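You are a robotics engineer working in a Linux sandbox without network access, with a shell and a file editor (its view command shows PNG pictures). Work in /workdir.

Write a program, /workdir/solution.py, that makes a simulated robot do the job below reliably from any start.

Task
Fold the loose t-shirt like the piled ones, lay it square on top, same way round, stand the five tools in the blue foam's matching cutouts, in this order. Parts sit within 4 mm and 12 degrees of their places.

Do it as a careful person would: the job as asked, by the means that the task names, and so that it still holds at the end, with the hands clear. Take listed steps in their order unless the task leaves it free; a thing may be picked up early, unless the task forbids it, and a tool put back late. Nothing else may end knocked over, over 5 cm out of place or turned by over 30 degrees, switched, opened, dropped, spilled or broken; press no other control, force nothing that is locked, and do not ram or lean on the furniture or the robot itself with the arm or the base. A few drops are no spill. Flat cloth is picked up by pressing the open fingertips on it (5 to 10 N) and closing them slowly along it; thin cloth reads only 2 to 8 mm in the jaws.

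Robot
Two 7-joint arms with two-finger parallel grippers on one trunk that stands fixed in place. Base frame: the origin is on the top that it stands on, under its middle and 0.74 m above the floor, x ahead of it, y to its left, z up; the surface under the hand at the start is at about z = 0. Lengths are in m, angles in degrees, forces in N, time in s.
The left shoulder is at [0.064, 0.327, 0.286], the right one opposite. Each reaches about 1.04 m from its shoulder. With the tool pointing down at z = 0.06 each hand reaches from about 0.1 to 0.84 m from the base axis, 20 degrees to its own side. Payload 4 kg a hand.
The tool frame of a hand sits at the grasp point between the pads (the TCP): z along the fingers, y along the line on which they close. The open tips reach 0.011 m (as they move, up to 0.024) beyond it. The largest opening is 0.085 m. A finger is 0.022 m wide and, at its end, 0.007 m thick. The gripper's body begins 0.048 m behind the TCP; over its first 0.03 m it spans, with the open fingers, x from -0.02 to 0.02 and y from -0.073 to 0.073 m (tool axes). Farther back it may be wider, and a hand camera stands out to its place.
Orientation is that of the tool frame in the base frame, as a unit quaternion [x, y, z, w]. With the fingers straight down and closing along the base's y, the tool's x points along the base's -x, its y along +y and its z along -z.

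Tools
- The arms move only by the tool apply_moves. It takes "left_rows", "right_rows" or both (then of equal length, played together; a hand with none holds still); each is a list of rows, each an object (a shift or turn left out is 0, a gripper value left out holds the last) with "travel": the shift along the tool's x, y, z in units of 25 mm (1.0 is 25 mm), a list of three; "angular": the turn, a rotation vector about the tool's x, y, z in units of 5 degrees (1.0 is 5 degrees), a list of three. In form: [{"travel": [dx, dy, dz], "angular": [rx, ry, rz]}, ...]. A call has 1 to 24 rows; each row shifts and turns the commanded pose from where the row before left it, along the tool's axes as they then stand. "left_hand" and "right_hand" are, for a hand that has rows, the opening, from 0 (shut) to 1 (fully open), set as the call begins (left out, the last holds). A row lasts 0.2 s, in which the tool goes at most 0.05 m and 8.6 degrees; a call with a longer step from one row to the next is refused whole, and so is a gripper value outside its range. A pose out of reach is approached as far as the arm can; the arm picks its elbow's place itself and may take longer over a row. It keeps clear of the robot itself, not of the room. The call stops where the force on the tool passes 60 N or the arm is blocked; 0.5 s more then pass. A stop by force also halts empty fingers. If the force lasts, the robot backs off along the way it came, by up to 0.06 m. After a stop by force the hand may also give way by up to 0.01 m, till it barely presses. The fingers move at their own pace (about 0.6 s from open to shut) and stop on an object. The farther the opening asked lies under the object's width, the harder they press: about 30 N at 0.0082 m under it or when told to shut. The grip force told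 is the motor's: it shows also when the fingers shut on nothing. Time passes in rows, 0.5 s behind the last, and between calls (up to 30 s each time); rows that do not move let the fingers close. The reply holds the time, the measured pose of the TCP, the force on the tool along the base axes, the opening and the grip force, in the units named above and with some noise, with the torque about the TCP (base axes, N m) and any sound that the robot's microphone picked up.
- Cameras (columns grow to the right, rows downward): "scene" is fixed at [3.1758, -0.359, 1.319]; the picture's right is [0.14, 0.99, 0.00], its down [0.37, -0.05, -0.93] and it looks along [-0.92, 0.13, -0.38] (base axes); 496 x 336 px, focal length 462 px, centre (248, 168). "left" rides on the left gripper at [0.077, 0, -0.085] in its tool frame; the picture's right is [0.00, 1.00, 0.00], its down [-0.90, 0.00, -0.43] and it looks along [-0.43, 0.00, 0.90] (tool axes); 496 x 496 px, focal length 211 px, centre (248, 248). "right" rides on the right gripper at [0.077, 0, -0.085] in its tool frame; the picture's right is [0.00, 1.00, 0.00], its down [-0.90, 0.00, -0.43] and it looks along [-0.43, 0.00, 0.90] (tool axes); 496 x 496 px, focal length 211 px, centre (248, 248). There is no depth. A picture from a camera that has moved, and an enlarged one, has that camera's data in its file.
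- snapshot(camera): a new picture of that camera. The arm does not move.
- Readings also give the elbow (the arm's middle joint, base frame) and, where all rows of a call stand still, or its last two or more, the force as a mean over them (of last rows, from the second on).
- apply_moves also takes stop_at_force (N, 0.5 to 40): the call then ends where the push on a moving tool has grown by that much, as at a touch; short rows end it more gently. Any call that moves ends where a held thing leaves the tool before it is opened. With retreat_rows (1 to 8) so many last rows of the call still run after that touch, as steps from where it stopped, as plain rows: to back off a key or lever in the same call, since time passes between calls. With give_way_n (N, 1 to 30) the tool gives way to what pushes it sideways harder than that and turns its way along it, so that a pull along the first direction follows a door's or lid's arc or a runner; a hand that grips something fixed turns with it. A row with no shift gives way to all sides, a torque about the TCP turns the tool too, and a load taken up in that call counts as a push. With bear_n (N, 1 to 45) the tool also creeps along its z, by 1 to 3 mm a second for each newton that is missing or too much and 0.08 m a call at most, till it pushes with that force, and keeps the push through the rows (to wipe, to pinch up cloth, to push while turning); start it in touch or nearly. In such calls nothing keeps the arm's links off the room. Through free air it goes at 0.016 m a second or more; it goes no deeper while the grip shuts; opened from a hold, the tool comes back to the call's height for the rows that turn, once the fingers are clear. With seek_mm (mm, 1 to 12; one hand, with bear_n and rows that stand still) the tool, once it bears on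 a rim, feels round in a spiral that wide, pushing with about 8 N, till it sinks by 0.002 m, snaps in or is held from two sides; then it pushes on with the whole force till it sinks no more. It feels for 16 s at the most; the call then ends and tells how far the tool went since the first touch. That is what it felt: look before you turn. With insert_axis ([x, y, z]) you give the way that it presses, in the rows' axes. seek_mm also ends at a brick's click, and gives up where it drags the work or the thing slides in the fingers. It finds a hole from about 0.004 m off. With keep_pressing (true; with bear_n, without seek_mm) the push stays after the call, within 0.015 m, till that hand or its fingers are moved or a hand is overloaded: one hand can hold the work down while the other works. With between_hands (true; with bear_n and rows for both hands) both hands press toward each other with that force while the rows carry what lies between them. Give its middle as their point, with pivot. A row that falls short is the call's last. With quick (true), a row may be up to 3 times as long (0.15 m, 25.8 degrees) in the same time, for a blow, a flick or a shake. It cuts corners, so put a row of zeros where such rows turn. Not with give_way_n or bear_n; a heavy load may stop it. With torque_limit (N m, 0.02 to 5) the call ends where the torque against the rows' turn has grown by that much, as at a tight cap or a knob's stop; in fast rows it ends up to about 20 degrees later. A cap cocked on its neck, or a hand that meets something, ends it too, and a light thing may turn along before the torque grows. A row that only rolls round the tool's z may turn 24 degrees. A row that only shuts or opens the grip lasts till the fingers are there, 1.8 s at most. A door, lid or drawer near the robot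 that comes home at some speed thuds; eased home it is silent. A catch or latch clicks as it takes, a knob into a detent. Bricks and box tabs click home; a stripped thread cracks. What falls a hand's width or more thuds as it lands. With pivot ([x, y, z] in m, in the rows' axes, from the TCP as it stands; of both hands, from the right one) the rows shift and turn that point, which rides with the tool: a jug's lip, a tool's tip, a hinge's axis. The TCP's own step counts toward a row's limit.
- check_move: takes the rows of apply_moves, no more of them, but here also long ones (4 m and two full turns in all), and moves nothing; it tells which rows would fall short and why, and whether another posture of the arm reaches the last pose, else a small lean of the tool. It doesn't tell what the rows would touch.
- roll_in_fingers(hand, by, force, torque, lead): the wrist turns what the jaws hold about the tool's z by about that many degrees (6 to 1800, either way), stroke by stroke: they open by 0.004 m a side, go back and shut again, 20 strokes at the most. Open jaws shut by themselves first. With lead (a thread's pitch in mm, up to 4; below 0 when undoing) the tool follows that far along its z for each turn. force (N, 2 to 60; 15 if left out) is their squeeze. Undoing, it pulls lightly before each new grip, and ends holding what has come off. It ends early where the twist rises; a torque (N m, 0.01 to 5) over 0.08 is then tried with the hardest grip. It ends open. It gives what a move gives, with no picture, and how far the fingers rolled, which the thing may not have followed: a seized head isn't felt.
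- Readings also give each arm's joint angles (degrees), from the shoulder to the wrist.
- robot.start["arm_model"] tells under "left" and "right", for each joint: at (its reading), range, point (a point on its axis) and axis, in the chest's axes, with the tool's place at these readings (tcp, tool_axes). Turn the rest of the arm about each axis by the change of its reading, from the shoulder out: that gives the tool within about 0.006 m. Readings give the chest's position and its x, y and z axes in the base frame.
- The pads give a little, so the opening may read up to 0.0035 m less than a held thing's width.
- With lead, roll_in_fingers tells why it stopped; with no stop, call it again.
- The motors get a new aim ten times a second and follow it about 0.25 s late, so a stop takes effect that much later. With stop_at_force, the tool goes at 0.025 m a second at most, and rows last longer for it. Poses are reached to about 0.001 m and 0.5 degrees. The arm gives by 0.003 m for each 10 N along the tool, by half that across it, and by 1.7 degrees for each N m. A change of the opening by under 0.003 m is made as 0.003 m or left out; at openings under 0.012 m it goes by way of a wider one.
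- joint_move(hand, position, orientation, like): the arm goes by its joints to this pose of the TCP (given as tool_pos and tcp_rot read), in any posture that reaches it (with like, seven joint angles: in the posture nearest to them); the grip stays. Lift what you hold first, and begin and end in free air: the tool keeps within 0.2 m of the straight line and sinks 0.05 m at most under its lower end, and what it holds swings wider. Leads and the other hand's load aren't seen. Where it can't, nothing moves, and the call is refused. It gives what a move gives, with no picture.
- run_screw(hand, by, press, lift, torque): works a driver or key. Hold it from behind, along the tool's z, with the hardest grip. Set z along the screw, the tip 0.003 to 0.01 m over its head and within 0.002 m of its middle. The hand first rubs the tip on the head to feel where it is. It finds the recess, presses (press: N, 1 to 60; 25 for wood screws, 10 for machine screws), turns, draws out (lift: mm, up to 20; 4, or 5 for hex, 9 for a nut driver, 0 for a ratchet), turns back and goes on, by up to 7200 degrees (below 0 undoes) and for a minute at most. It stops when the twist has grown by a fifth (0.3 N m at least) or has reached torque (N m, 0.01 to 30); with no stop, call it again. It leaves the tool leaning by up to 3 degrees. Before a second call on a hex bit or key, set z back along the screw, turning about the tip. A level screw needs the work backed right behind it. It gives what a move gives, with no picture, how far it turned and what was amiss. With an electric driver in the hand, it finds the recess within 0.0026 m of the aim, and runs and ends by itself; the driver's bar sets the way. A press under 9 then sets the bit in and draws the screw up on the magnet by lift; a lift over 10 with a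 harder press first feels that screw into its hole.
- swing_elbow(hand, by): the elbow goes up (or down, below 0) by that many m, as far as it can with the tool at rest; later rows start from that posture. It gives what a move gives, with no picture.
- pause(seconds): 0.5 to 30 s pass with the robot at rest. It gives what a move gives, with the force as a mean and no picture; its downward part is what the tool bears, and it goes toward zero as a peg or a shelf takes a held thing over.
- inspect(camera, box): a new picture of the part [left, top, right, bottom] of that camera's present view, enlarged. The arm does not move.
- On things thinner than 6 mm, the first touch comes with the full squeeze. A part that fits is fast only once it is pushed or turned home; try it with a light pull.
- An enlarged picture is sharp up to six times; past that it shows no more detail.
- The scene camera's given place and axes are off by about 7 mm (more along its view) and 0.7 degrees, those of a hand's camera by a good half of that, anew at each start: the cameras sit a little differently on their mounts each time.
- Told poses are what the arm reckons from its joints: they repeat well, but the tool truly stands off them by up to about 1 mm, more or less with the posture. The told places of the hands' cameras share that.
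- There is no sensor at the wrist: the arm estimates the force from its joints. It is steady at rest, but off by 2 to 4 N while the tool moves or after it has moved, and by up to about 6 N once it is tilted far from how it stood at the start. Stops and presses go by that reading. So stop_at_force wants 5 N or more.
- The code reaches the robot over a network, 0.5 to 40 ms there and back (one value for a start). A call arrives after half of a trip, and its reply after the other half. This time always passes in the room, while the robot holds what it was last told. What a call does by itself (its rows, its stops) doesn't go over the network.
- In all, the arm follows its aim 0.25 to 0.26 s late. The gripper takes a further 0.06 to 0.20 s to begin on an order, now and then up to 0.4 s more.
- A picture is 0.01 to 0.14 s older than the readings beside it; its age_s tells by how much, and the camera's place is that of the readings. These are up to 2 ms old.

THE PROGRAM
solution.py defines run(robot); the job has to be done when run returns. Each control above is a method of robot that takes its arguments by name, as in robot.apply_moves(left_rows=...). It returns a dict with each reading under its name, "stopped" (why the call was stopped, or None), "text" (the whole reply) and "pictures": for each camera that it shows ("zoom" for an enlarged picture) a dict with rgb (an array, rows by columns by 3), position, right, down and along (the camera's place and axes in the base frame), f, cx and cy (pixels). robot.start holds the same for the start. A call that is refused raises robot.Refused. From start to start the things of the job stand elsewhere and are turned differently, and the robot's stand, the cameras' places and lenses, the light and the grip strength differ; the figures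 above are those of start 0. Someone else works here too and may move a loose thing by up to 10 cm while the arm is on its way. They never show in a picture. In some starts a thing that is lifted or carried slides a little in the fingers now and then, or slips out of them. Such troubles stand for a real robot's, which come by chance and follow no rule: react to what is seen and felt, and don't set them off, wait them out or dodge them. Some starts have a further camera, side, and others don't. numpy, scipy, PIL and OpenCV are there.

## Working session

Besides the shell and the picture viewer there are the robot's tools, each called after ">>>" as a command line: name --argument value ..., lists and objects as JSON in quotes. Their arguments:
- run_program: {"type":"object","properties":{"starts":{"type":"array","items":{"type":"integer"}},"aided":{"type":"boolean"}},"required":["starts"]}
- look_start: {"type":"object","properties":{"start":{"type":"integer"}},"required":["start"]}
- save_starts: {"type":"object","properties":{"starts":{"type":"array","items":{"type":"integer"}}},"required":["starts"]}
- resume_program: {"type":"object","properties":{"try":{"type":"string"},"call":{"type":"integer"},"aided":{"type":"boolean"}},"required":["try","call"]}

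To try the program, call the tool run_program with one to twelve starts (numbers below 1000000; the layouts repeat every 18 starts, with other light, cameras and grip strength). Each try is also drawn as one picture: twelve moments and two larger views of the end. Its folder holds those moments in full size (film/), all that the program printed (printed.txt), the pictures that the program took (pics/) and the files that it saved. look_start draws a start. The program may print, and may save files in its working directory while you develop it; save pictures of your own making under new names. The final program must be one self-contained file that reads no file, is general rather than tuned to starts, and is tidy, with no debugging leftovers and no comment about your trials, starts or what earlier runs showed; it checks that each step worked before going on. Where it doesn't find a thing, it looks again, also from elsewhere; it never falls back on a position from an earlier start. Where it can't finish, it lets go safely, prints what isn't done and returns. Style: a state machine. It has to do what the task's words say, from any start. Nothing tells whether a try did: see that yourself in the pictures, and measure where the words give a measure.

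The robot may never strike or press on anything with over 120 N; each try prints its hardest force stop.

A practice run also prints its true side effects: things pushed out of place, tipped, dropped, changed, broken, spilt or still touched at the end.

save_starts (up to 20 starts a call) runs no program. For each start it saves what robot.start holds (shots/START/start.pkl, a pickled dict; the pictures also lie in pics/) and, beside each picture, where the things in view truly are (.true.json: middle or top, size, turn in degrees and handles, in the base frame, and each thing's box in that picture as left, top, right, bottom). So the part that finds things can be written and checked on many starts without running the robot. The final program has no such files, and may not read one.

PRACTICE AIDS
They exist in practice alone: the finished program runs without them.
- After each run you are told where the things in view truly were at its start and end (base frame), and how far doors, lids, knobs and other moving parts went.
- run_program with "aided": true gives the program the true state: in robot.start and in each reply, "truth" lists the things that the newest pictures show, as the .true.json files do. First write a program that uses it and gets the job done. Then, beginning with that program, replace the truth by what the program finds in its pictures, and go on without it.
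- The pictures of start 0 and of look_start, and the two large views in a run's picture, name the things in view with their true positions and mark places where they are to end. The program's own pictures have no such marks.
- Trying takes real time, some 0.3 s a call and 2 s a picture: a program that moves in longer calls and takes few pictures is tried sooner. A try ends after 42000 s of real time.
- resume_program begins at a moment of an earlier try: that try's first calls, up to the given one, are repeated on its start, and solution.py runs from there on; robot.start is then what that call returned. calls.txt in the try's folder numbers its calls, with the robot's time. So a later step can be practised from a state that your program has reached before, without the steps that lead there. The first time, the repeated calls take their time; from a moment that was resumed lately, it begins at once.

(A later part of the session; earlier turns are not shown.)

```bash
cd /workdir; cat fin/c_tools.py fin/d_cloth.py
```

```text
# ------------------------------------------------------------------------------------- tools

@dataclass
class Tool:
    name: str
    size: tuple         # length, width and height when it stands
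    grip: float         # how far above its foot the fingertips take it
    parts: list         # (colour, corners over its foot) of convex parts, the most telling first
    marks: tuple = ()   # further colours that show on it

    @property
    def round(self):
        return self.size[0] == self.size[1]

    @property
    def rests(self):
        """The ways it can lie on a level top, standing first."""
        return [turn(r) for r in ([0 * Z, 90 * Y] if self.round else [0 * Z, 90 * Y, 90 * X, 180 * X])]


SHACKLE_LEG = prism(0.006, 0.006, 0.003, 0.044, 0.068)
TOOLS = [
    Tool('level', (0.09, 0.018, 0.034), 0.019,
         [('red', prism(0.09, 0.018, 0.002, 0, 0.032)), ('yellow', prism(0.03, 0.008, 0.001, 0.029, 0.034))]),
    Tool('tape', (0.06, 0.05, 0.034), 0.016,
         [('purple', prism(0.06, 0.05, 0.016, 0, 0.033)), ('white', prism(0.026, 0.018, 0.001, 0.033, 0.034))]),
    Tool('jar', (0.044, 0.044, 0.057), 0.028,
         [('green', prism(0.044, 0.044, 0.022, 0.046, 0.057)), ('white', prism(0.042, 0.042, 0.021, 0, 0.046))]),
    Tool('penlight', (0.031, 0.031, 0.072), 0.039,
         [('black', prism(0.024, 0.024, 0.012, 0.016, 0.07)), ('black', prism(0.031, 0.031, 0.0155, 0, 0.016)),
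          ('cloth', prism(0.014, 0.014, 0.007, 0.07, 0.072))], ('white',)),
    Tool('padlock', (0.038, 0.022, 0.076), 0.022,
         [('yellow', prism(0.038, 0.022, 0.002, 0, 0.044)), ('white', SHACKLE_LEG + 0.012 * X),
          ('white', SHACKLE_LEG - 0.012 * X), ('white', prism(0.024, 0.006, 0.003, 0.068, 0.076))], ('cloth',)),
]


@dataclass
class Sighting:
    tool: Tool
    centre: np.ndarray
    axes: np.ndarray
    quality: float = 0.0

    @property
    def stands(self):
        return self.axes[2, 2] > 0.9

    @property
    def height(self):
        return abs(self.axes[2]) @ self.tool.size

    @property
    def foot(self):
        return self.centre - Z * self.height / 2

    @property
    def footprint(self):
        """Its place on the table. The fingers close across the width; a tool that lies points with its top."""
        across, along = sorted(np.argsort(abs(self.axes[2]))[:2])
        if along != 2 or self.tool.size[across] > 0.07:
            across, along = along, across
        width = self.tool.size[across]
        corner = width / 2 if self.tool.round and self.stands else 0.0
        return Patch(self.centre, angle_of(self.axes[:, along]), self.tool.size[along], width, corner)

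    def parts(self):
        """The corners of its parts, as far as they rise out of a cutout that it may stand in."""
        lowest = (-np.inf, -np.inf, FOAM_TOP if np.isclose(self.foot[2], FOAM_FLOOR) else 0.0)
        return [np.maximum(self.centre + (corners - Z * self.tool.size[2] / 2) @ self.axes.T, lowest)
                for _, corners in self.tool.parts]


class Match:
    """Scores poses of a tool by how well its drawn parts cover their colours near a patch of the view."""

    def __init__(self, view, tool, patch):
        self.view, self.tool = view, tool
        reach = 0.075 * view.focal / view.position[2]
        middle = patch.reshape(-1, 2).mean(axis=0)
        self.corner = np.maximum(middle - reach, 0).astype(int)
        window = np.s_[self.corner[1]:int(middle[1] + reach), self.corner[0]:int(middle[0] + reach)]
        tones, self.clear = view.tones[window], view.clear[window]
        colours = [colour for colour, _ in tool.parts]
        self.own = colour_mask(tones, colours[0]) & self.clear
        foreign = ~colour_mask(tones, *colours, *tool.marks)
        self.weights = np.array([0] + [1 if colour == colours[0] else 0.5 for colour in colours])
        self.merit = np.zeros((len(colours) + 1,) + foreign.shape, np.float32)
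        for k, colour in enumerate(colours, 1):
            merit = self.own - 1.0 * foreign if colour == colours[0] else colour_mask(tones, colour) / 2 - self.own / 4
            self.merit[k] = cv2.GaussianBlur(merit * self.clear, (0, 0), reach / 100)
        self.patch = cv2.drawContours(np.zeros(foreign.shape, np.uint8), [patch - self.corner], -1, 1, -1) > 0
        self.middle = np.argwhere(self.patch).mean(axis=0)[::-1] + self.corner

    def draw(self, sighting):
        canvas = np.zeros(self.clear.shape, np.uint8)
        parts = sighting.parts()
        toward = (self.view.position - sighting.centre) @ sighting.axes[:, 2]
        for k in np.argsort([corners[:, 2].mean() * toward for _, corners in self.tool.parts]):
            paint_hull(canvas, self.view.pixels(parts[k]) - self.corner, int(k) + 1)
        return canvas

    def score(self, sighting):
        canvas = self.draw(sighting)
        rows, columns = np.nonzero(canvas)
        return self.merit[canvas[rows, columns], rows, columns].sum()

    def fit(self, rest, floor):
        """The best pose for one way of resting on a top at the height floor."""
        def pose(x, y, yaw):
            return Sighting(self.tool, vec(x, y, floor + abs(rest[2]) @ self.tool.size / 2), turn(Z * yaw) @ rest)

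        def on_patch(yaw):
            part = pose(0, 0, yaw).parts()[0].mean(axis=0)
            return np.append((self.view.points(self.middle, part[2]) - part)[:2], yaw)

        yaws = [0] if self.tool.round and rest[2, 2] > 0.9 else np.arange(0, 360, 15)
        best = max(map(on_patch, yaws), key=lambda p: self.score(pose(*p)))
        for step in (1, 0.25):
            simplex = best + np.vstack([np.zeros(3), np.diag([0.004, 0.004, 8]) * step])
            best = minimize(lambda p: -self.score(pose(*p)), best, method='Nelder-Mead',
                            options={'initial_simplex': simplex, 'maxfev': 60}).x
        found = pose(*best)
        canvas = self.draw(found)
        possible = self.weights[canvas[self.clear]].sum() + (self.own & self.patch & (canvas == 0)).sum()
        found.quality = self.score(found) / (possible + 1)
        return found


def find_tool(view, tool, rests_at):
    """The best sighting of the tool, or None. rests_at(place) lists the (axes, floor) that it may have there."""
    per_metre = view.focal / view.position[2]
    cloth = opened(closed(colour_mask(view.tones, 'cloth'), 0.008 * per_metre), 0.03 * per_metre)
    mask = colour_mask(view.tones, tool.parts[0][0]) & view.clear & ~cloth
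    found = []
    for patch in outlines(opened(closed(mask, 0.011 * per_metre), 0.005 * per_metre)):
        rim = view.points(patch.reshape(-1, 2), tool.size[2] / 2)
        rests = rests_at(rim.mean(axis=0))
        if rests and 0.0003 < cv2.contourArea(np.float32(rim[:, :2])) < 0.009:
            match = Match(view, tool, patch)
            found += [match.fit(rest, floor) for rest, floor in rests]
    return max((s for s in found if s.quality > 0.42), key=lambda s: s.quality + 0.05 * s.stands, default=None)


# ------------------------------------------------------------------------------------- cloth

# The top edge of a flat shirt: distance from its middle line, and from the collar's tips downward.
NECKLINE = np.array([[0, 0.016], [0.04, 0.012], [0.074, 0], [0.093, 0.017], [0.13, 0.027], [0.205, 0.055]])
FOLDED_LENGTH, FOLDED_WIDTH, PILE_TOP = 0.372, 0.286, 0.039
STRIPE_ON_PILE = 0.093      # from the pile's middle toward its folded end


def neckline(across):
    return np.interp(abs(across), *NECKLINE.T)


class Cloth:
    """The patch of cloth that lies nearest to a place, leaving out the rectangle besides."""

    def __init__(self, views, place, z, besides=None):
        self.plan = plan = Plan(views, around(place, 0.42), z)
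        mask = plan.mask('cloth', 'red') & inside(plan.grid, TABLE, -0.06)
        if besides:
            mask &= besides.distance(plan.grid) > 0.02
        patches = [c for c in outlines(opened(closed(mask, 5), 3)) if cv2.contourArea(c) * plan.cell ** 2 > 0.02]
        if not patches:
            raise Setback('no shirt is in view')
        pixel = tuple((place - plan.origin)[1::-1] / plan.cell)
        contour = max(patches, key=lambda c: cv2.pointPolygonTest(c, pixel, True))
        self.mask = plan.filled(contour)
        self.outline = plan.points(contour) * (1, 1, 0)
        self.depths = plan.cell * (distance_transform_edt(self.mask) - distance_transform_edt(~self.mask))

    def depth(self, points):
        """How far the points lie inside the outline; below 0 outside it."""
        cells = np.moveaxis(np.atleast_2d(points - self.plan.origin)[..., :2], -1, 0) / self.plan.cell
        return map_coordinates(self.depths, cells, order=1, mode='nearest')

    def distance(self, points):
        return np.maximum(-self.depth(points), 0)

    def span(self, point, direction):
        """From where to where the cloth reaches along a line through the point."""
        steps = np.arange(-0.5, 0.5, self.plan.cell)
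        covered = steps[self.depth(point + np.outer(steps, direction)) > 0]
        if not len(covered):
            raise Setback('the shirt is not where it should be')
        return covered[0], covered[-1]

    def has_moved(self, view, place):
        """Whether a later view shows the edge near a place elsewhere."""
        plan = Plan([view], around(place, 0.09), self.plan.origin[2], 0.002)
        depth = self.depth(plan.grid)
        wrong = (plan.mask('cloth') & (depth < -0.012)) | (plan.mask('table') & (depth > 0.012))
        return opened(wrong, 5).sum() * plan.cell ** 2 > 0.0004

    def roughness(self, point):
        """How much the shading varies near the point: folds show in it."""
        near = (self.depths > 0.002) & (np.linalg.norm((self.plan.grid - point)[..., :2], axis=2) < 0.04)
        light = self.plan.rgb[near][:, 1]
        return light.std() / light.mean()

    def hem_corners(self):
        """The two corners of the far edge, by the hand that takes them."""
        yaw = 0.0
        for _ in range(2):
            corners = {hand: self.outline[np.argmax(self.outline @ heading(yaw + 45 * SIDE[hand]))] for hand in HANDS}
            yaw = angle_of(corners['left'] - corners['right']) - 90
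        return corners, yaw

    def collar(self):
        """The point between the collar's tips, at the near edge, and the heading from there down the shirt."""
        across = np.linspace(-0.16, 0.16, 81)
        template = np.column_stack([neckline(across), across, 0 * across])

        def misfit(pose):
            return self.depth(vec(*pose[:2]) + template @ turn(Z * pose[2]).T)

        middle = self.plan.grid[self.mask].mean(axis=0) * (1, 1, 0)
        near_edge = [middle + y * Y + self.span(middle + y * Y, X)[0] * X for y in np.arange(-0.08, 0.081, 0.01)]
        guesses = [(x - neckline(0), y, yaw) for x, y, _ in near_edge for yaw in range(-20, 21, 4)]
        best = min(guesses, key=lambda pose: np.minimum(abs(misfit(pose)), 0.01).sum())
        pose = least_squares(misfit, best, x_scale=(0.01, 0.01, 3), loss='soft_l1', f_scale=0.003).x
        if abs(misfit(pose)).mean() > 0.0035:
            raise Setback('the collar does not lie flat')
        return vec(*pose[:2]), pose[2]

    def stripes(self):
        """The white chest stripes that lie flat."""
        white = self.mask & ~self.plan.mask('cloth', 'red') & (self.plan.tones[..., 1] > 0)
        stripes = [patch_of(self.plan.points(contour), 2) for contour in outlines(opened(white, 7))]
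        return [stripe for stripe in stripes if 0.19 < stripe.length < 0.26 and 0.02 < stripe.width < 0.06]


def find_pile(view, place):
    """The bare pile, known by its stripe, with its yaw from collar to fold; or None."""
    cloth = Cloth([view], place, PILE_TOP)
    unit = block(np.linspace(-1, 1, 15), np.linspace(-1, 1, 15), (0,))
    half = vec(FOLDED_LENGTH, FOLDED_WIDTH) / 2
    core, border = unit * (half - vec(0.035, 0.025)), unit[abs(unit).max(axis=1) == 1] * (half + 0.04)

    def merit(pile):
        covered = [np.mean(cloth.depth(pile.centre + points @ turn(Z * pile.yaw).T) > 0) for points in (core, border)]
        return covered[0] - covered[1] / 2

    piles = [Patch(stripe.centre - STRIPE_ON_PILE * heading(yaw), yaw, FOLDED_LENGTH, FOLDED_WIDTH)
             for stripe in cloth.stripes() for yaw in (stripe.yaw + 90, stripe.yaw - 90)]
    return max((pile for pile in piles if merit(pile) > 0.75), key=merit, default=None)


def find_stack(view, expected):
    """The pile with a further shirt on it, known by its outline; or None."""
    stack = patch_of(Cloth([view], expected.centre, PILE_TOP).outline, 1)
    stack.yaw = expected.yaw + wrap(stack.yaw - expected.yaw, 180)
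    return stack if abs(stack.length - FOLDED_LENGTH) < 0.07 and abs(stack.width - FOLDED_WIDTH) < 0.07 else None
```

```bash
cd /workdir; cat fin/e_motion.py fin/f_scene.py fin/g_push.py
```

```text
# ------------------------------------------------------------------------------------ motion

SHOULDER = {hand: vec(0.06, 0.33 * SIDE[hand], 0.286) for hand in HANDS}
MAST = vec(-0.03, 0)
UPPER_ARM, FOREARM, WRIST_TO_TIP, TCP_TO_TIP = 0.4208, 0.3143, 0.3335, 0.024
WIDE_OPEN, LONG_STEP, SAFE_HEIGHT = 0.085, 0.048, 0.15
OTHER = dict(zip(HANDS, reversed(HANDS)))


@dataclass
class Pose:
    """Where a hand's shut fingertips are, which way its camera faces and where its fingers lean to.

    The lean is a level vector in degrees. Without a facing the hand keeps its own, and without
    a lean it leans no more than its reach calls for. step is the length of the rows that lead here.
    """
    tip: np.ndarray
    facing: float = None
    lean: np.ndarray = None
    step: float = LONG_STEP


ASIDE = {'left': Pose(vec(0.42, 0.56, 0.28), 20), 'right': Pose(vec(0.38, -0.42, 0.28), 0)}


def hand_axes(facing, lean):
    return turn(np.cross(lean, Z)) @ turn(Z * facing) @ np.diag([1, -1, -1])


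def azimuth(hand, point):
    return angle_of(point - SHOULDER[hand])


def handy(hand, point, facing, period=180):
    """The facing, give or take whole periods, that is nearest to the arm's own heading."""
    return azimuth(hand, point) + wrap(facing - azimuth(hand, point), period)


def nearer_hand(point):
    return 'left' if point[1] > 0.15 else 'right'


def arm_angles(hand, tip, tilt):
    """Shoulder, elbow and wrist angle with the fingers tilted outward, and how far these overstep their range."""
    out = apart(tip, SHOULDER[hand]) - WRIST_TO_TIP * np.sin(np.radians(tilt))
    up = tip[2] - SHOULDER[hand][2] + WRIST_TO_TIP * np.cos(np.radians(tilt))
    span = np.hypot(out, up)

    def corner(a, b, opposite):
        return np.degrees(np.arccos(np.clip((a * a + b * b - opposite * opposite) / (2 * a * b), -1, 1)))

    elbow = 180 - corner(UPPER_ARM, FOREARM, span)
    forearm = np.degrees(np.arctan2(out, up)) + corner(span, FOREARM, UPPER_ARM)
    wrist = 180 - tilt - forearm
    strain = sum(np.maximum(excess, 0) for excess in (500 * (span - 0.705), elbow - 138, abs(wrist) - 106, -100 * out))
    return forearm - elbow, elbow, wrist, strain


def least_tilt(hand, tip):
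    tilts = np.arange(-40, 90.1, 0.25)
    return tilts[np.argmin(20 * arm_angles(hand, tip, tilts)[3] + abs(tilts))]


def least_lean(hand, tip):
    return least_tilt(hand, tip) * heading(azimuth(hand, tip))


def blend(hand, start, goal, share):
    """The pose that lies a share of the way from start to goal."""
    tip = start.tip + share * (goal.tip - start.tip)
    facing = start.facing if goal.facing is None else start.facing + share * (goal.facing - start.facing)
    if goal.lean is None:
        return Pose(tip, facing, least_lean(hand, tip) + (1 - share) * (start.lean - least_lean(hand, start.tip)))
    return Pose(tip, facing, start.lean + share * (goal.lean - start.lean))


def frame(pose):
    """The TCP and the tool's axes for a pose."""
    axes = hand_axes(pose.facing, pose.lean)
    return pose.tip - TCP_TO_TIP * axes[:, 2], axes


def row_ends(hand_poses, leg):
    """The poses of the hands after each row of a leg, spaced by the rows' limits."""
    goals = {hand: leg.get(hand, pose) for hand, pose in hand_poses.items()}
    shares, effort = np.linspace(0, 1, 21), np.full(20, 1e-9)
    for hand, goal in goals.items():
        frames = [frame(blend(hand, hand_poses[hand], goal, share)) for share in shares]
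        for k, (a, b) in enumerate(zip(frames, frames[1:])):
            shift, turned = np.linalg.norm(b[0] - a[0]), np.linalg.norm(turn_between(a[1], b[1]))
            effort[k] = max(effort[k], shift / goal.step, turned / 7.5)
    total = np.append(0, np.cumsum(effort))
    marks = np.linspace(0, total[-1], int(total[-1] * 0.999) + 2)[1:]
    return [{hand: blend(hand, hand_poses[hand], goal, share) for hand, goal in goals.items()}
            for share in np.interp(marks, total, shares)]


class Rig:
    """The robot's hands and their cameras."""

    def __init__(self, robot):
        self.robot, self.now = robot, dict(robot.start)
        self.mount = {hand: np.zeros(6) for hand in HANDS}
        self.tint = {}

    def call(self, control, **arguments):
        try:
            reply = getattr(self.robot, control)(**arguments)
        except self.robot.Refused as refusal:
            raise Setback(f'{control} was refused: {refusal}') from refusal
        self.now.update(reply)
        return reply

    def frame(self, hand):
        return np.array(self.now[f'{hand}_tool_pos']), Rotation.from_quat(self.now[f'{hand}_tcp_rot']).as_matrix()

    def pose(self, hand):
        tcp, axes = self.frame(hand)
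        fingers = axes[:, 2]
        lean = np.degrees(np.arccos(np.clip(-fingers[2], -1, 1))) * heading(angle_of(fingers))
        facing = angle_of(turn(np.cross(Z, lean)) @ axes[:, 0])
        tip = tcp + TCP_TO_TIP * fingers
        return Pose(tip, handy(hand, tip, facing, 360), lean)

    def tip(self, hand):
        return self.pose(hand).tip

    def gap(self, hand):
        return self.now[f'{hand}_finger_gap']

    def squeeze(self, hand):
        return self.now[f'{hand}_gripper_force']

    def rows(self, hand, poses):
        frames = [self.frame(hand)] + [frame(pose) for pose in poses]
        return [{'travel': ((b[0] - a[0]) @ a[1] / 0.025).tolist(), 'angular': (turn_between(a[1], b[1]) / 5).tolist()}
                for a, b in zip(frames, frames[1:])]

    def move(self, *legs, fingers=None, settle=0, touch=None):
        """Goes along the legs, each a dict of poses by hand. With touch (N), tells whether one ended the move."""
        way = [{hand: self.pose(hand) for leg in legs for hand in leg}]
        for leg in legs:
            way += row_ends(way[-1], leg)
        way = way[1:] + way[-1:] * settle
        for first in range(0, len(way), 24):
            part = way[first:first + 24]
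            arguments = {'stop_at_force': touch} if touch else {}
            for hand in part[0]:
                arguments[f'{hand}_rows'] = self.rows(hand, [poses[hand] for poses in part])
                if fingers is not None and not first:
                    arguments[f'{hand}_hand'] = min(1.0, fingers / WIDE_OPEN)
            stopped = self.call('apply_moves', **arguments)['stopped']
            if stopped and touch and 'as was asked' in stopped:
                return True
            if stopped or any(np.linalg.norm(self.tip(hand) - pose.tip) > 0.03 for hand, pose in part[-1].items()):
                raise Setback(stopped or 'a hand fell short of its way')
        return False

    def stay(self, hands, fingers=None, rows=1, **options):
        """Rows that stand still, while the fingers work or the hands press."""
        for hand in hands:
            options[f'{hand}_rows'] = [{'travel': [0, 0, 0]}] * rows
            if fingers is not None:
                options[f'{hand}_hand'] = min(1.0, fingers / WIDE_OPEN)
        self.call('apply_moves', **options)

    def rise(self, hands, z=SAFE_HEIGHT):
        low = {hand: Pose(at_height(self.tip(hand), z)) for hand in hands if self.tip(hand)[2] < z - 0.015}
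        if low:
            self.move(low)

    def travel(self, hand, goal):
        """Takes an empty hand to a pose in free air, and opens it; a long way goes by the joints."""
        if apart(self.tip(hand), goal.tip) > 0.03:
            self.rise([hand])
        start = self.pose(hand)
        goal = blend(hand, start, goal, 1.0)
        twisted = abs(self.now[f'{hand}_joint angles'][2]) > 30
        if twisted or apart(start.tip, goal.tip) > 0.45 or abs(goal.facing - start.facing) > 120:
            self.rise([hand])
            tcp, axes = frame(replace(goal, tip=at_height(goal.tip, max(goal.tip[2], SAFE_HEIGHT))))
            bearing = azimuth(hand, goal.tip)
            shoulder, elbow, wrist, _ = arm_angles(hand, goal.tip, goal.lean @ heading(bearing))
            like = [-SIDE[hand] * bearing, shoulder, 0, elbow, 0, wrist, SIDE[hand] * wrap(bearing - goal.facing)]
            self.call('joint_move', hand=hand, position=tcp.tolist(), like=[float(angle) for angle in like],
                      orientation=Rotation.from_matrix(axes).as_quat().tolist())
        self.move({hand: goal}, fingers=WIDE_OPEN)

    def withdraw(self, hand):
        if np.linalg.norm(self.tip(hand) - ASIDE[hand].tip) > 0.03:
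            self.travel(hand, ASIDE[hand])

    def view(self, hand, place=None, half=None):
        """A new view from the hand; with half, an enlarged one of that much round the place."""
        def placed(picture):
            return View(picture, *self.frame(hand), self.gap(hand), self.mount[hand], self.tint.get(hand, Z))

        view = placed(self.call('snapshot', camera=hand)['pictures'][hand])
        if hand not in self.tint:
            self.tint[hand] = table_tint(view)
            view.retint(self.tint[hand])
        if half is None:
            return view
        size = np.array(view.clear.shape[::-1])
        reach = min(1.1 * half * view.focal / (view.position[2] - place[2]), size.min() / 2)
        middle = np.clip(view.pixels(place), reach, size - reach)
        box = [int(edge) for edge in (*(middle - reach), *(middle + reach))]
        return placed(self.call('inspect', camera=hand, box=box)['pictures']['zoom'])


# ----------------------------------------------------------------------------------- looking

# Places from which the whole table can be searched, those where things mostly lie first.
STATIONS = [vec(x, y) for x, y in ((0.45, -0.24), (0.45, 0.0), (0.46, 0.56), (0.46, 0.8),
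                                   (0.45, 0.28), (0.2, 0.0), (0.16, 0.63), (0.16, 0.86))]
ROBOT_FEET = [MAST, *SHOULDER.values()]


class Scene:
    """What is known about the things on the table, and the ways of looking at them."""

    def __init__(self, rig):
        self.rig = rig
        self.foam = self.pile = self.shirt = None
        self.pile_top = PILE_TOP
        self.sightings = {}

    def obstacles(self, besides=None):
        """(shape, height) of everything known, besides one tool."""
        tools = [(s.footprint, s.foot[2] + s.height) for s in self.sightings.values() if s.tool is not besides]
        others = [(self.foam.outline, FOAM_TOP), (self.pile, self.pile_top), (self.shirt, 0.06)]
        return tools + [(shape, top) for shape, top in others if shape]

    def look(self, hand, place, z, facing=None, back=0.0, half=None):
        """A view with the fingertips at the height z, and by back short of the place."""
        bearing = azimuth(hand, place)
        facing = bearing if facing is None else handy(hand, place, facing, 360)
        tip = at_height(place - back * heading(facing), z)
        tip += max(0.0, 0.24 - apart(tip, SHOULDER[hand])) * heading(bearing)
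        self.rig.withdraw(OTHER[hand])
        self.rig.travel(hand, Pose(tip, facing))
        return self.rig.view(hand, place, half)

    def look_at_foam(self, hand):
        for place in ([self.foam.outline.centre] if self.foam else []) + STATIONS[1::-1] + STATIONS[2:]:
            rough = find_foam(self.look(hand, place, 0.2, back=0.05))
            if rough and apart(rough.outline.centre, place) > 0.04:
                self.look(hand, rough.outline.centre, 0.2, back=0.05)
            foam = rough and find_foam(self.rig.view(hand, rough.outline.centre, 0.13))
            if foam:
                self.foam = foam
                return foam
        raise Setback('the foam is not in view')

    def calibrate(self, hand):
        """Finds how the hand's camera sits on its mount, from views of the foam from all round."""
        place = self.look_at_foam(hand).outline.centre
        views = [self.look(hand, place, z, azimuth(hand, place) + side, back, 0.13)
                 for side, z, back in ((-90, 0.15, 0.05), (0, 0.22, 0.0), (90, 0.15, 0.05), (0, 0.13, 0.07))]
        foams = [find_foam(view) for view in views]
        if not all(foams):
            raise Setback('the foam is not in view')
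        mount, misfit = fit_mount(views, foams)
        if misfit > 0.0015:
            raise Setback('the views of the foam disagree')
        self.rig.mount[hand] = mount

    def look_at_pile(self):
        """Finds the pile anew: near where it is thought to be, or else anywhere on its side of the table."""
        for place in ([self.pile.centre] * 2 if self.pile else []) + [vec(0.25, 0.73), vec(0.42, 0.6), vec(0.42, 0.35)]:
            facing = 0 if apart(self.rig.tip('left'), place) > 0.03 or not self.pile else 60
            view = self.look('left', place, 0.34, facing)
            with suppress(Setback):
                pile = find_pile(view, place) if self.pile_top == PILE_TOP else find_stack(view, self.pile)
                if pile:
                    self.pile = pile
                    return pile
        raise Setback('the pile is not in view')

    def look_at_shirt(self, place):
        """Looks with both hands, from the two sides of the place."""
        goals = {hand: Pose(at_height(place + 0.17 * SIDE[hand] * Y, 0.3), 0) for hand in HANDS}
        for hand in sorted(HANDS, key=lambda h: -apart(goals[h].tip, self.rig.tip(OTHER[h]))):
            self.rig.travel(hand, goals[hand])
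        self.shirt = Cloth([self.rig.view(hand) for hand in HANDS], place, 0.005, self.pile)
        return self.shirt

    def spot(self, tool, view, place, radius):
        """The tool in this view, if it is within the radius of the place."""
        def rests_at(point):
            if apart(point, place) > radius or not inside(point, TABLE, -0.03):
                return []
            if min(apart(point, foot) for foot in ROBOT_FEET) < 0.12:
                return []
            under = [(self.foam.outline, FOAM_TOP), (self.pile, self.pile_top)]
            floor = max([top for shape, top in under if shape and shape.distance(point) == 0], default=0.0)
            sunk = [(np.eye(3), FOAM_FLOOR)] if floor == FOAM_TOP else []
            return sunk + [(rest, floor) for rest in tool.rests]

        return find_tool(view, tool, rests_at)

    def survey_tools(self):
        for place in STATIONS:
            missing = [tool for tool in TOOLS if tool.name not in self.sightings]
            if not missing:
                return
            view = self.look(nearer_hand(place), place, 0.25, 0, back=0.03, half=0.17)
            self.sightings.update({s.tool.name: s for s in (self.spot(t, view, place, 0.2) for t in missing) if s})

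    def look_closely(self, rough):
        hand, place = nearer_hand(rough.centre), rough.centre
        facing = None if rough.footprint.corner else handy(hand, place, rough.footprint.yaw)
        view = self.look(hand, place, max(0.14, rough.foot[2] + 0.11), facing, back=0.02, half=0.08)
        return self.spot(rough.tool, view, place, 0.035)

    def locate(self, tool):
        """A close sighting of the tool: where it was last, or else wherever a search finds it."""
        last = self.sightings.pop(tool.name, None)
        found = last and self.look_closely(last)
        places = sorted(STATIONS + [last.centre], key=lambda p: apart(p, last.centre)) if last else STATIONS
        for place in places:
            if found:
                break
            rough = self.spot(tool, self.look(nearer_hand(place), place, 0.25, back=0.03, half=0.19), place, 0.25)
            found = rough and self.look_closely(rough)
        if not found:
            raise Setback(f'the {tool.name} is not in view')
        self.sightings[tool.name] = found
        return found


# ----------------------------------------------------------------------------------- pushing

@dataclass
class Load:
    """Something flat that a hand slides over the table with its two open fingers."""
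    hand: str
    heavy: float        # how far its weight lies ahead of its middle
    gyration: float     # the squared radius of gyration of that weight on the table


PILE, FOAM = Load('left', 0.02, 0.019), Load('right', 0.0, 0.007)


def flat(point):
    return point[0] + 1j * point[1]


def spatial(place, z=0.0):
    return vec(place.real, place.imag, z)


@dataclass
class Push:
    """An arc, or an array of arcs, for the middle of a load's weight. Places are complex, angles in radians."""
    place: complex
    yaw: float
    course: float       # in the load's own frame
    bend: float
    length: float

    def after(self, share):
        turned = self.bend * self.length * share
        chord = self.length * share * np.sinc(turned / (2 * np.pi))
        return self.place + chord * np.exp(1j * (self.yaw + self.course + turned / 2)), self.yaw + turned


class Pusher:
    """Plans and makes pushes that keep a load within a region and off the posts, given as (point, radius)."""

    def __init__(self, load, patch, region, posts):
        self.load, self.patch, self.region, self.posts = load, patch, region, posts
        self.half = np.array([patch.length, patch.width]) / 2 - 0.004

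    def contact(self, push):
        """Where and along which normal the fingers push, in the load's frame; and how far off the ideal that is."""
        edge = np.round(push.course / (np.pi / 2)).astype(int) % 4
        normal = edge * np.pi / 2
        slant = wrap(push.course - normal, 2 * np.pi)
        depth = self.half[edge % 2] + self.load.heavy * np.cos(normal)
        ideal = -(push.bend * self.load.gyration + depth * np.sin(slant)) / np.cos(slant)
        ideal -= self.load.heavy * np.sin(normal)
        room = self.half[1 - edge % 2] - 0.055
        along = np.clip(ideal, -room, room)
        point = np.exp(1j * normal) * (1j * along - self.half[edge % 2]) - self.load.heavy
        return point, normal, slant, abs(ideal - along)

    def cost(self, push):
        point, normal, slant, miss = self.contact(push)
        cost = 0.12 + push.length + 0.8 * slant ** 2 + 2 * miss + 0.004 * push.bend ** 2 * push.length
        excess = [miss - 0.022, abs(slant) / 4 - 0.06]
        for share in np.linspace(0, 1, 6):
            place, yaw = push.after(share)
            ahead = np.exp(1j * yaw)
            fingers = [place + ahead * (point + np.exp(1j * normal) * (side - 0.025)) for side in (0.05j, -0.05j)]
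            reach = abs(np.mean(fingers, axis=0) - flat(SHOULDER[self.load.hand]))
            excess += [0.2 - reach, reach - 0.7]
            middle = place - ahead * self.load.heavy
            corners = [middle + ahead * flat(self.half * (a, b)) for a in (1, -1) for b in (1, -1)]
            for spot in fingers + corners:
                excess += [self.region[0] - spot.real, spot.real - self.region[1],
                           self.region[2] - spot.imag, spot.imag - self.region[3]]
            for post, radius in self.posts:
                local = (flat(post) - middle) / ahead
                beyond = np.maximum(abs(np.array([local.real, local.imag])).T - self.half, 0)
                excess += [radius - np.hypot(*beyond.T), *(radius + 0.01 - abs(f - flat(post)) for f in fingers)]
        return cost + 20 * np.maximum(excess, 0).sum(axis=0)

    def first_push(self, goal, slack, samples=12000):
        """The first of the up to three pushes that bring the load most cheaply within slack of the goal."""
        random = np.random.default_rng(0).uniform
        start = flat(self.patch.centre + self.load.heavy * heading(self.patch.yaw)), np.radians(self.patch.yaw)
        plans = []
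        for detours in range(3):
            pushes, (place, yaw) = [], (np.full(samples, value) for value in start)
            for _ in range(detours):
                course = np.floor(random(0, 4, samples)) * np.pi / 2 + random(-0.24, 0.24, samples)
                pushes.append(Push(place, yaw, course, random(-6, 6, samples), random(0.02, 0.35, samples)))
                place, yaw = pushes[-1].after(1)
            off = random(-1, 1, (3, samples))
            end_yaw = np.radians(goal.yaw + off[2] * slack[2])
            shift = flat(goal.centre) + flat(off.T.dot(np.diag(slack)).T) + self.load.heavy * np.exp(1j * end_yaw) - place
            turned = wrap(end_yaw - yaw, 2 * np.pi)
            length = abs(shift) / np.sinc(turned / (2 * np.pi))
            pushes.append(Push(place, yaw, np.angle(shift) - yaw - turned / 2, turned / length, length))
            costs = sum(map(self.cost, pushes)) + 0.06 * (off ** 2).sum(axis=0)
            best = np.argmin(costs)
            plans.append((costs[best], Push(*(field[best] for field in vars(pushes[0]).values()))))
        cost, push = min(plans, key=lambda plan: plan[0])
        if cost > 4:
            raise Setback('there is no free way for a push')
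        return push

    def make(self, rig, push):
        """Makes the push, and moves the patch to where that should bring it."""
        hand, (point, normal, _, _) = self.load.hand, self.contact(push)

        def pose(share, back, z, step):
            place, yaw = push.after(share)
            tip = place + np.exp(1j * yaw) * (point - np.exp(1j * normal) * (back + 0.011))
            z += 0.003 + fingertip_reach(WIDE_OPEN) - TCP_TO_TIP
            return Pose(spatial(tip, z), np.degrees(yaw + normal), step=step)

        halfway = pose(0.5, 0, 0, 0)
        flip = handy(hand, halfway.tip, halfway.facing) - halfway.facing

        def leg(*arguments):
            goal = pose(*arguments)
            return {hand: replace(goal, facing=goal.facing + flip)}

        rig.travel(hand, leg(0, 0.025, SAFE_HEIGHT, LONG_STEP)[hand])
        rig.move(leg(0, 0.025, 0.05, LONG_STEP))
        if rig.move(leg(0, 0.025, 0, 0.005), touch=9):
            raise Setback('the fingers came down on something')
        shares = np.linspace(0, 1, int(push.length / 0.028) + 2)[1:]
        rig.move(leg(0, 0, 0, 0.0125), *(leg(share, 0, 0, 0.03) for share in shares),
                 leg(1, 0.02, 0, 0.03), leg(1, 0.02, SAFE_HEIGHT, LONG_STEP))
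        place, yaw = push.after(1)
        self.patch.yaw = np.degrees(yaw)
        self.patch.centre = spatial(place) - self.load.heavy * heading(self.patch.yaw)


def slide(scene, load, look, goal, slack, region):
    """Looks and pushes by turns till the load is at the goal, give or take about slack (x, y, yaw)."""
    posts = [(MAST, 0.06), (SHOULDER[load.hand], 0.075)]
    posts += [(s.centre, s.footprint.length / 2 + 0.015) for s in scene.sightings.values()]
    for _ in range(8):
        patch = look()
        off = np.append((patch.centre - goal.centre)[:2], wrap(patch.yaw - goal.yaw))
        if (abs(off) < 1.4 * np.array(slack)).all():
            return
        pusher = Pusher(load, patch, region, posts)
        pusher.make(scene.rig, pusher.first_push(goal, slack))
    raise Setback('the pushes do not bring it to its place')
```

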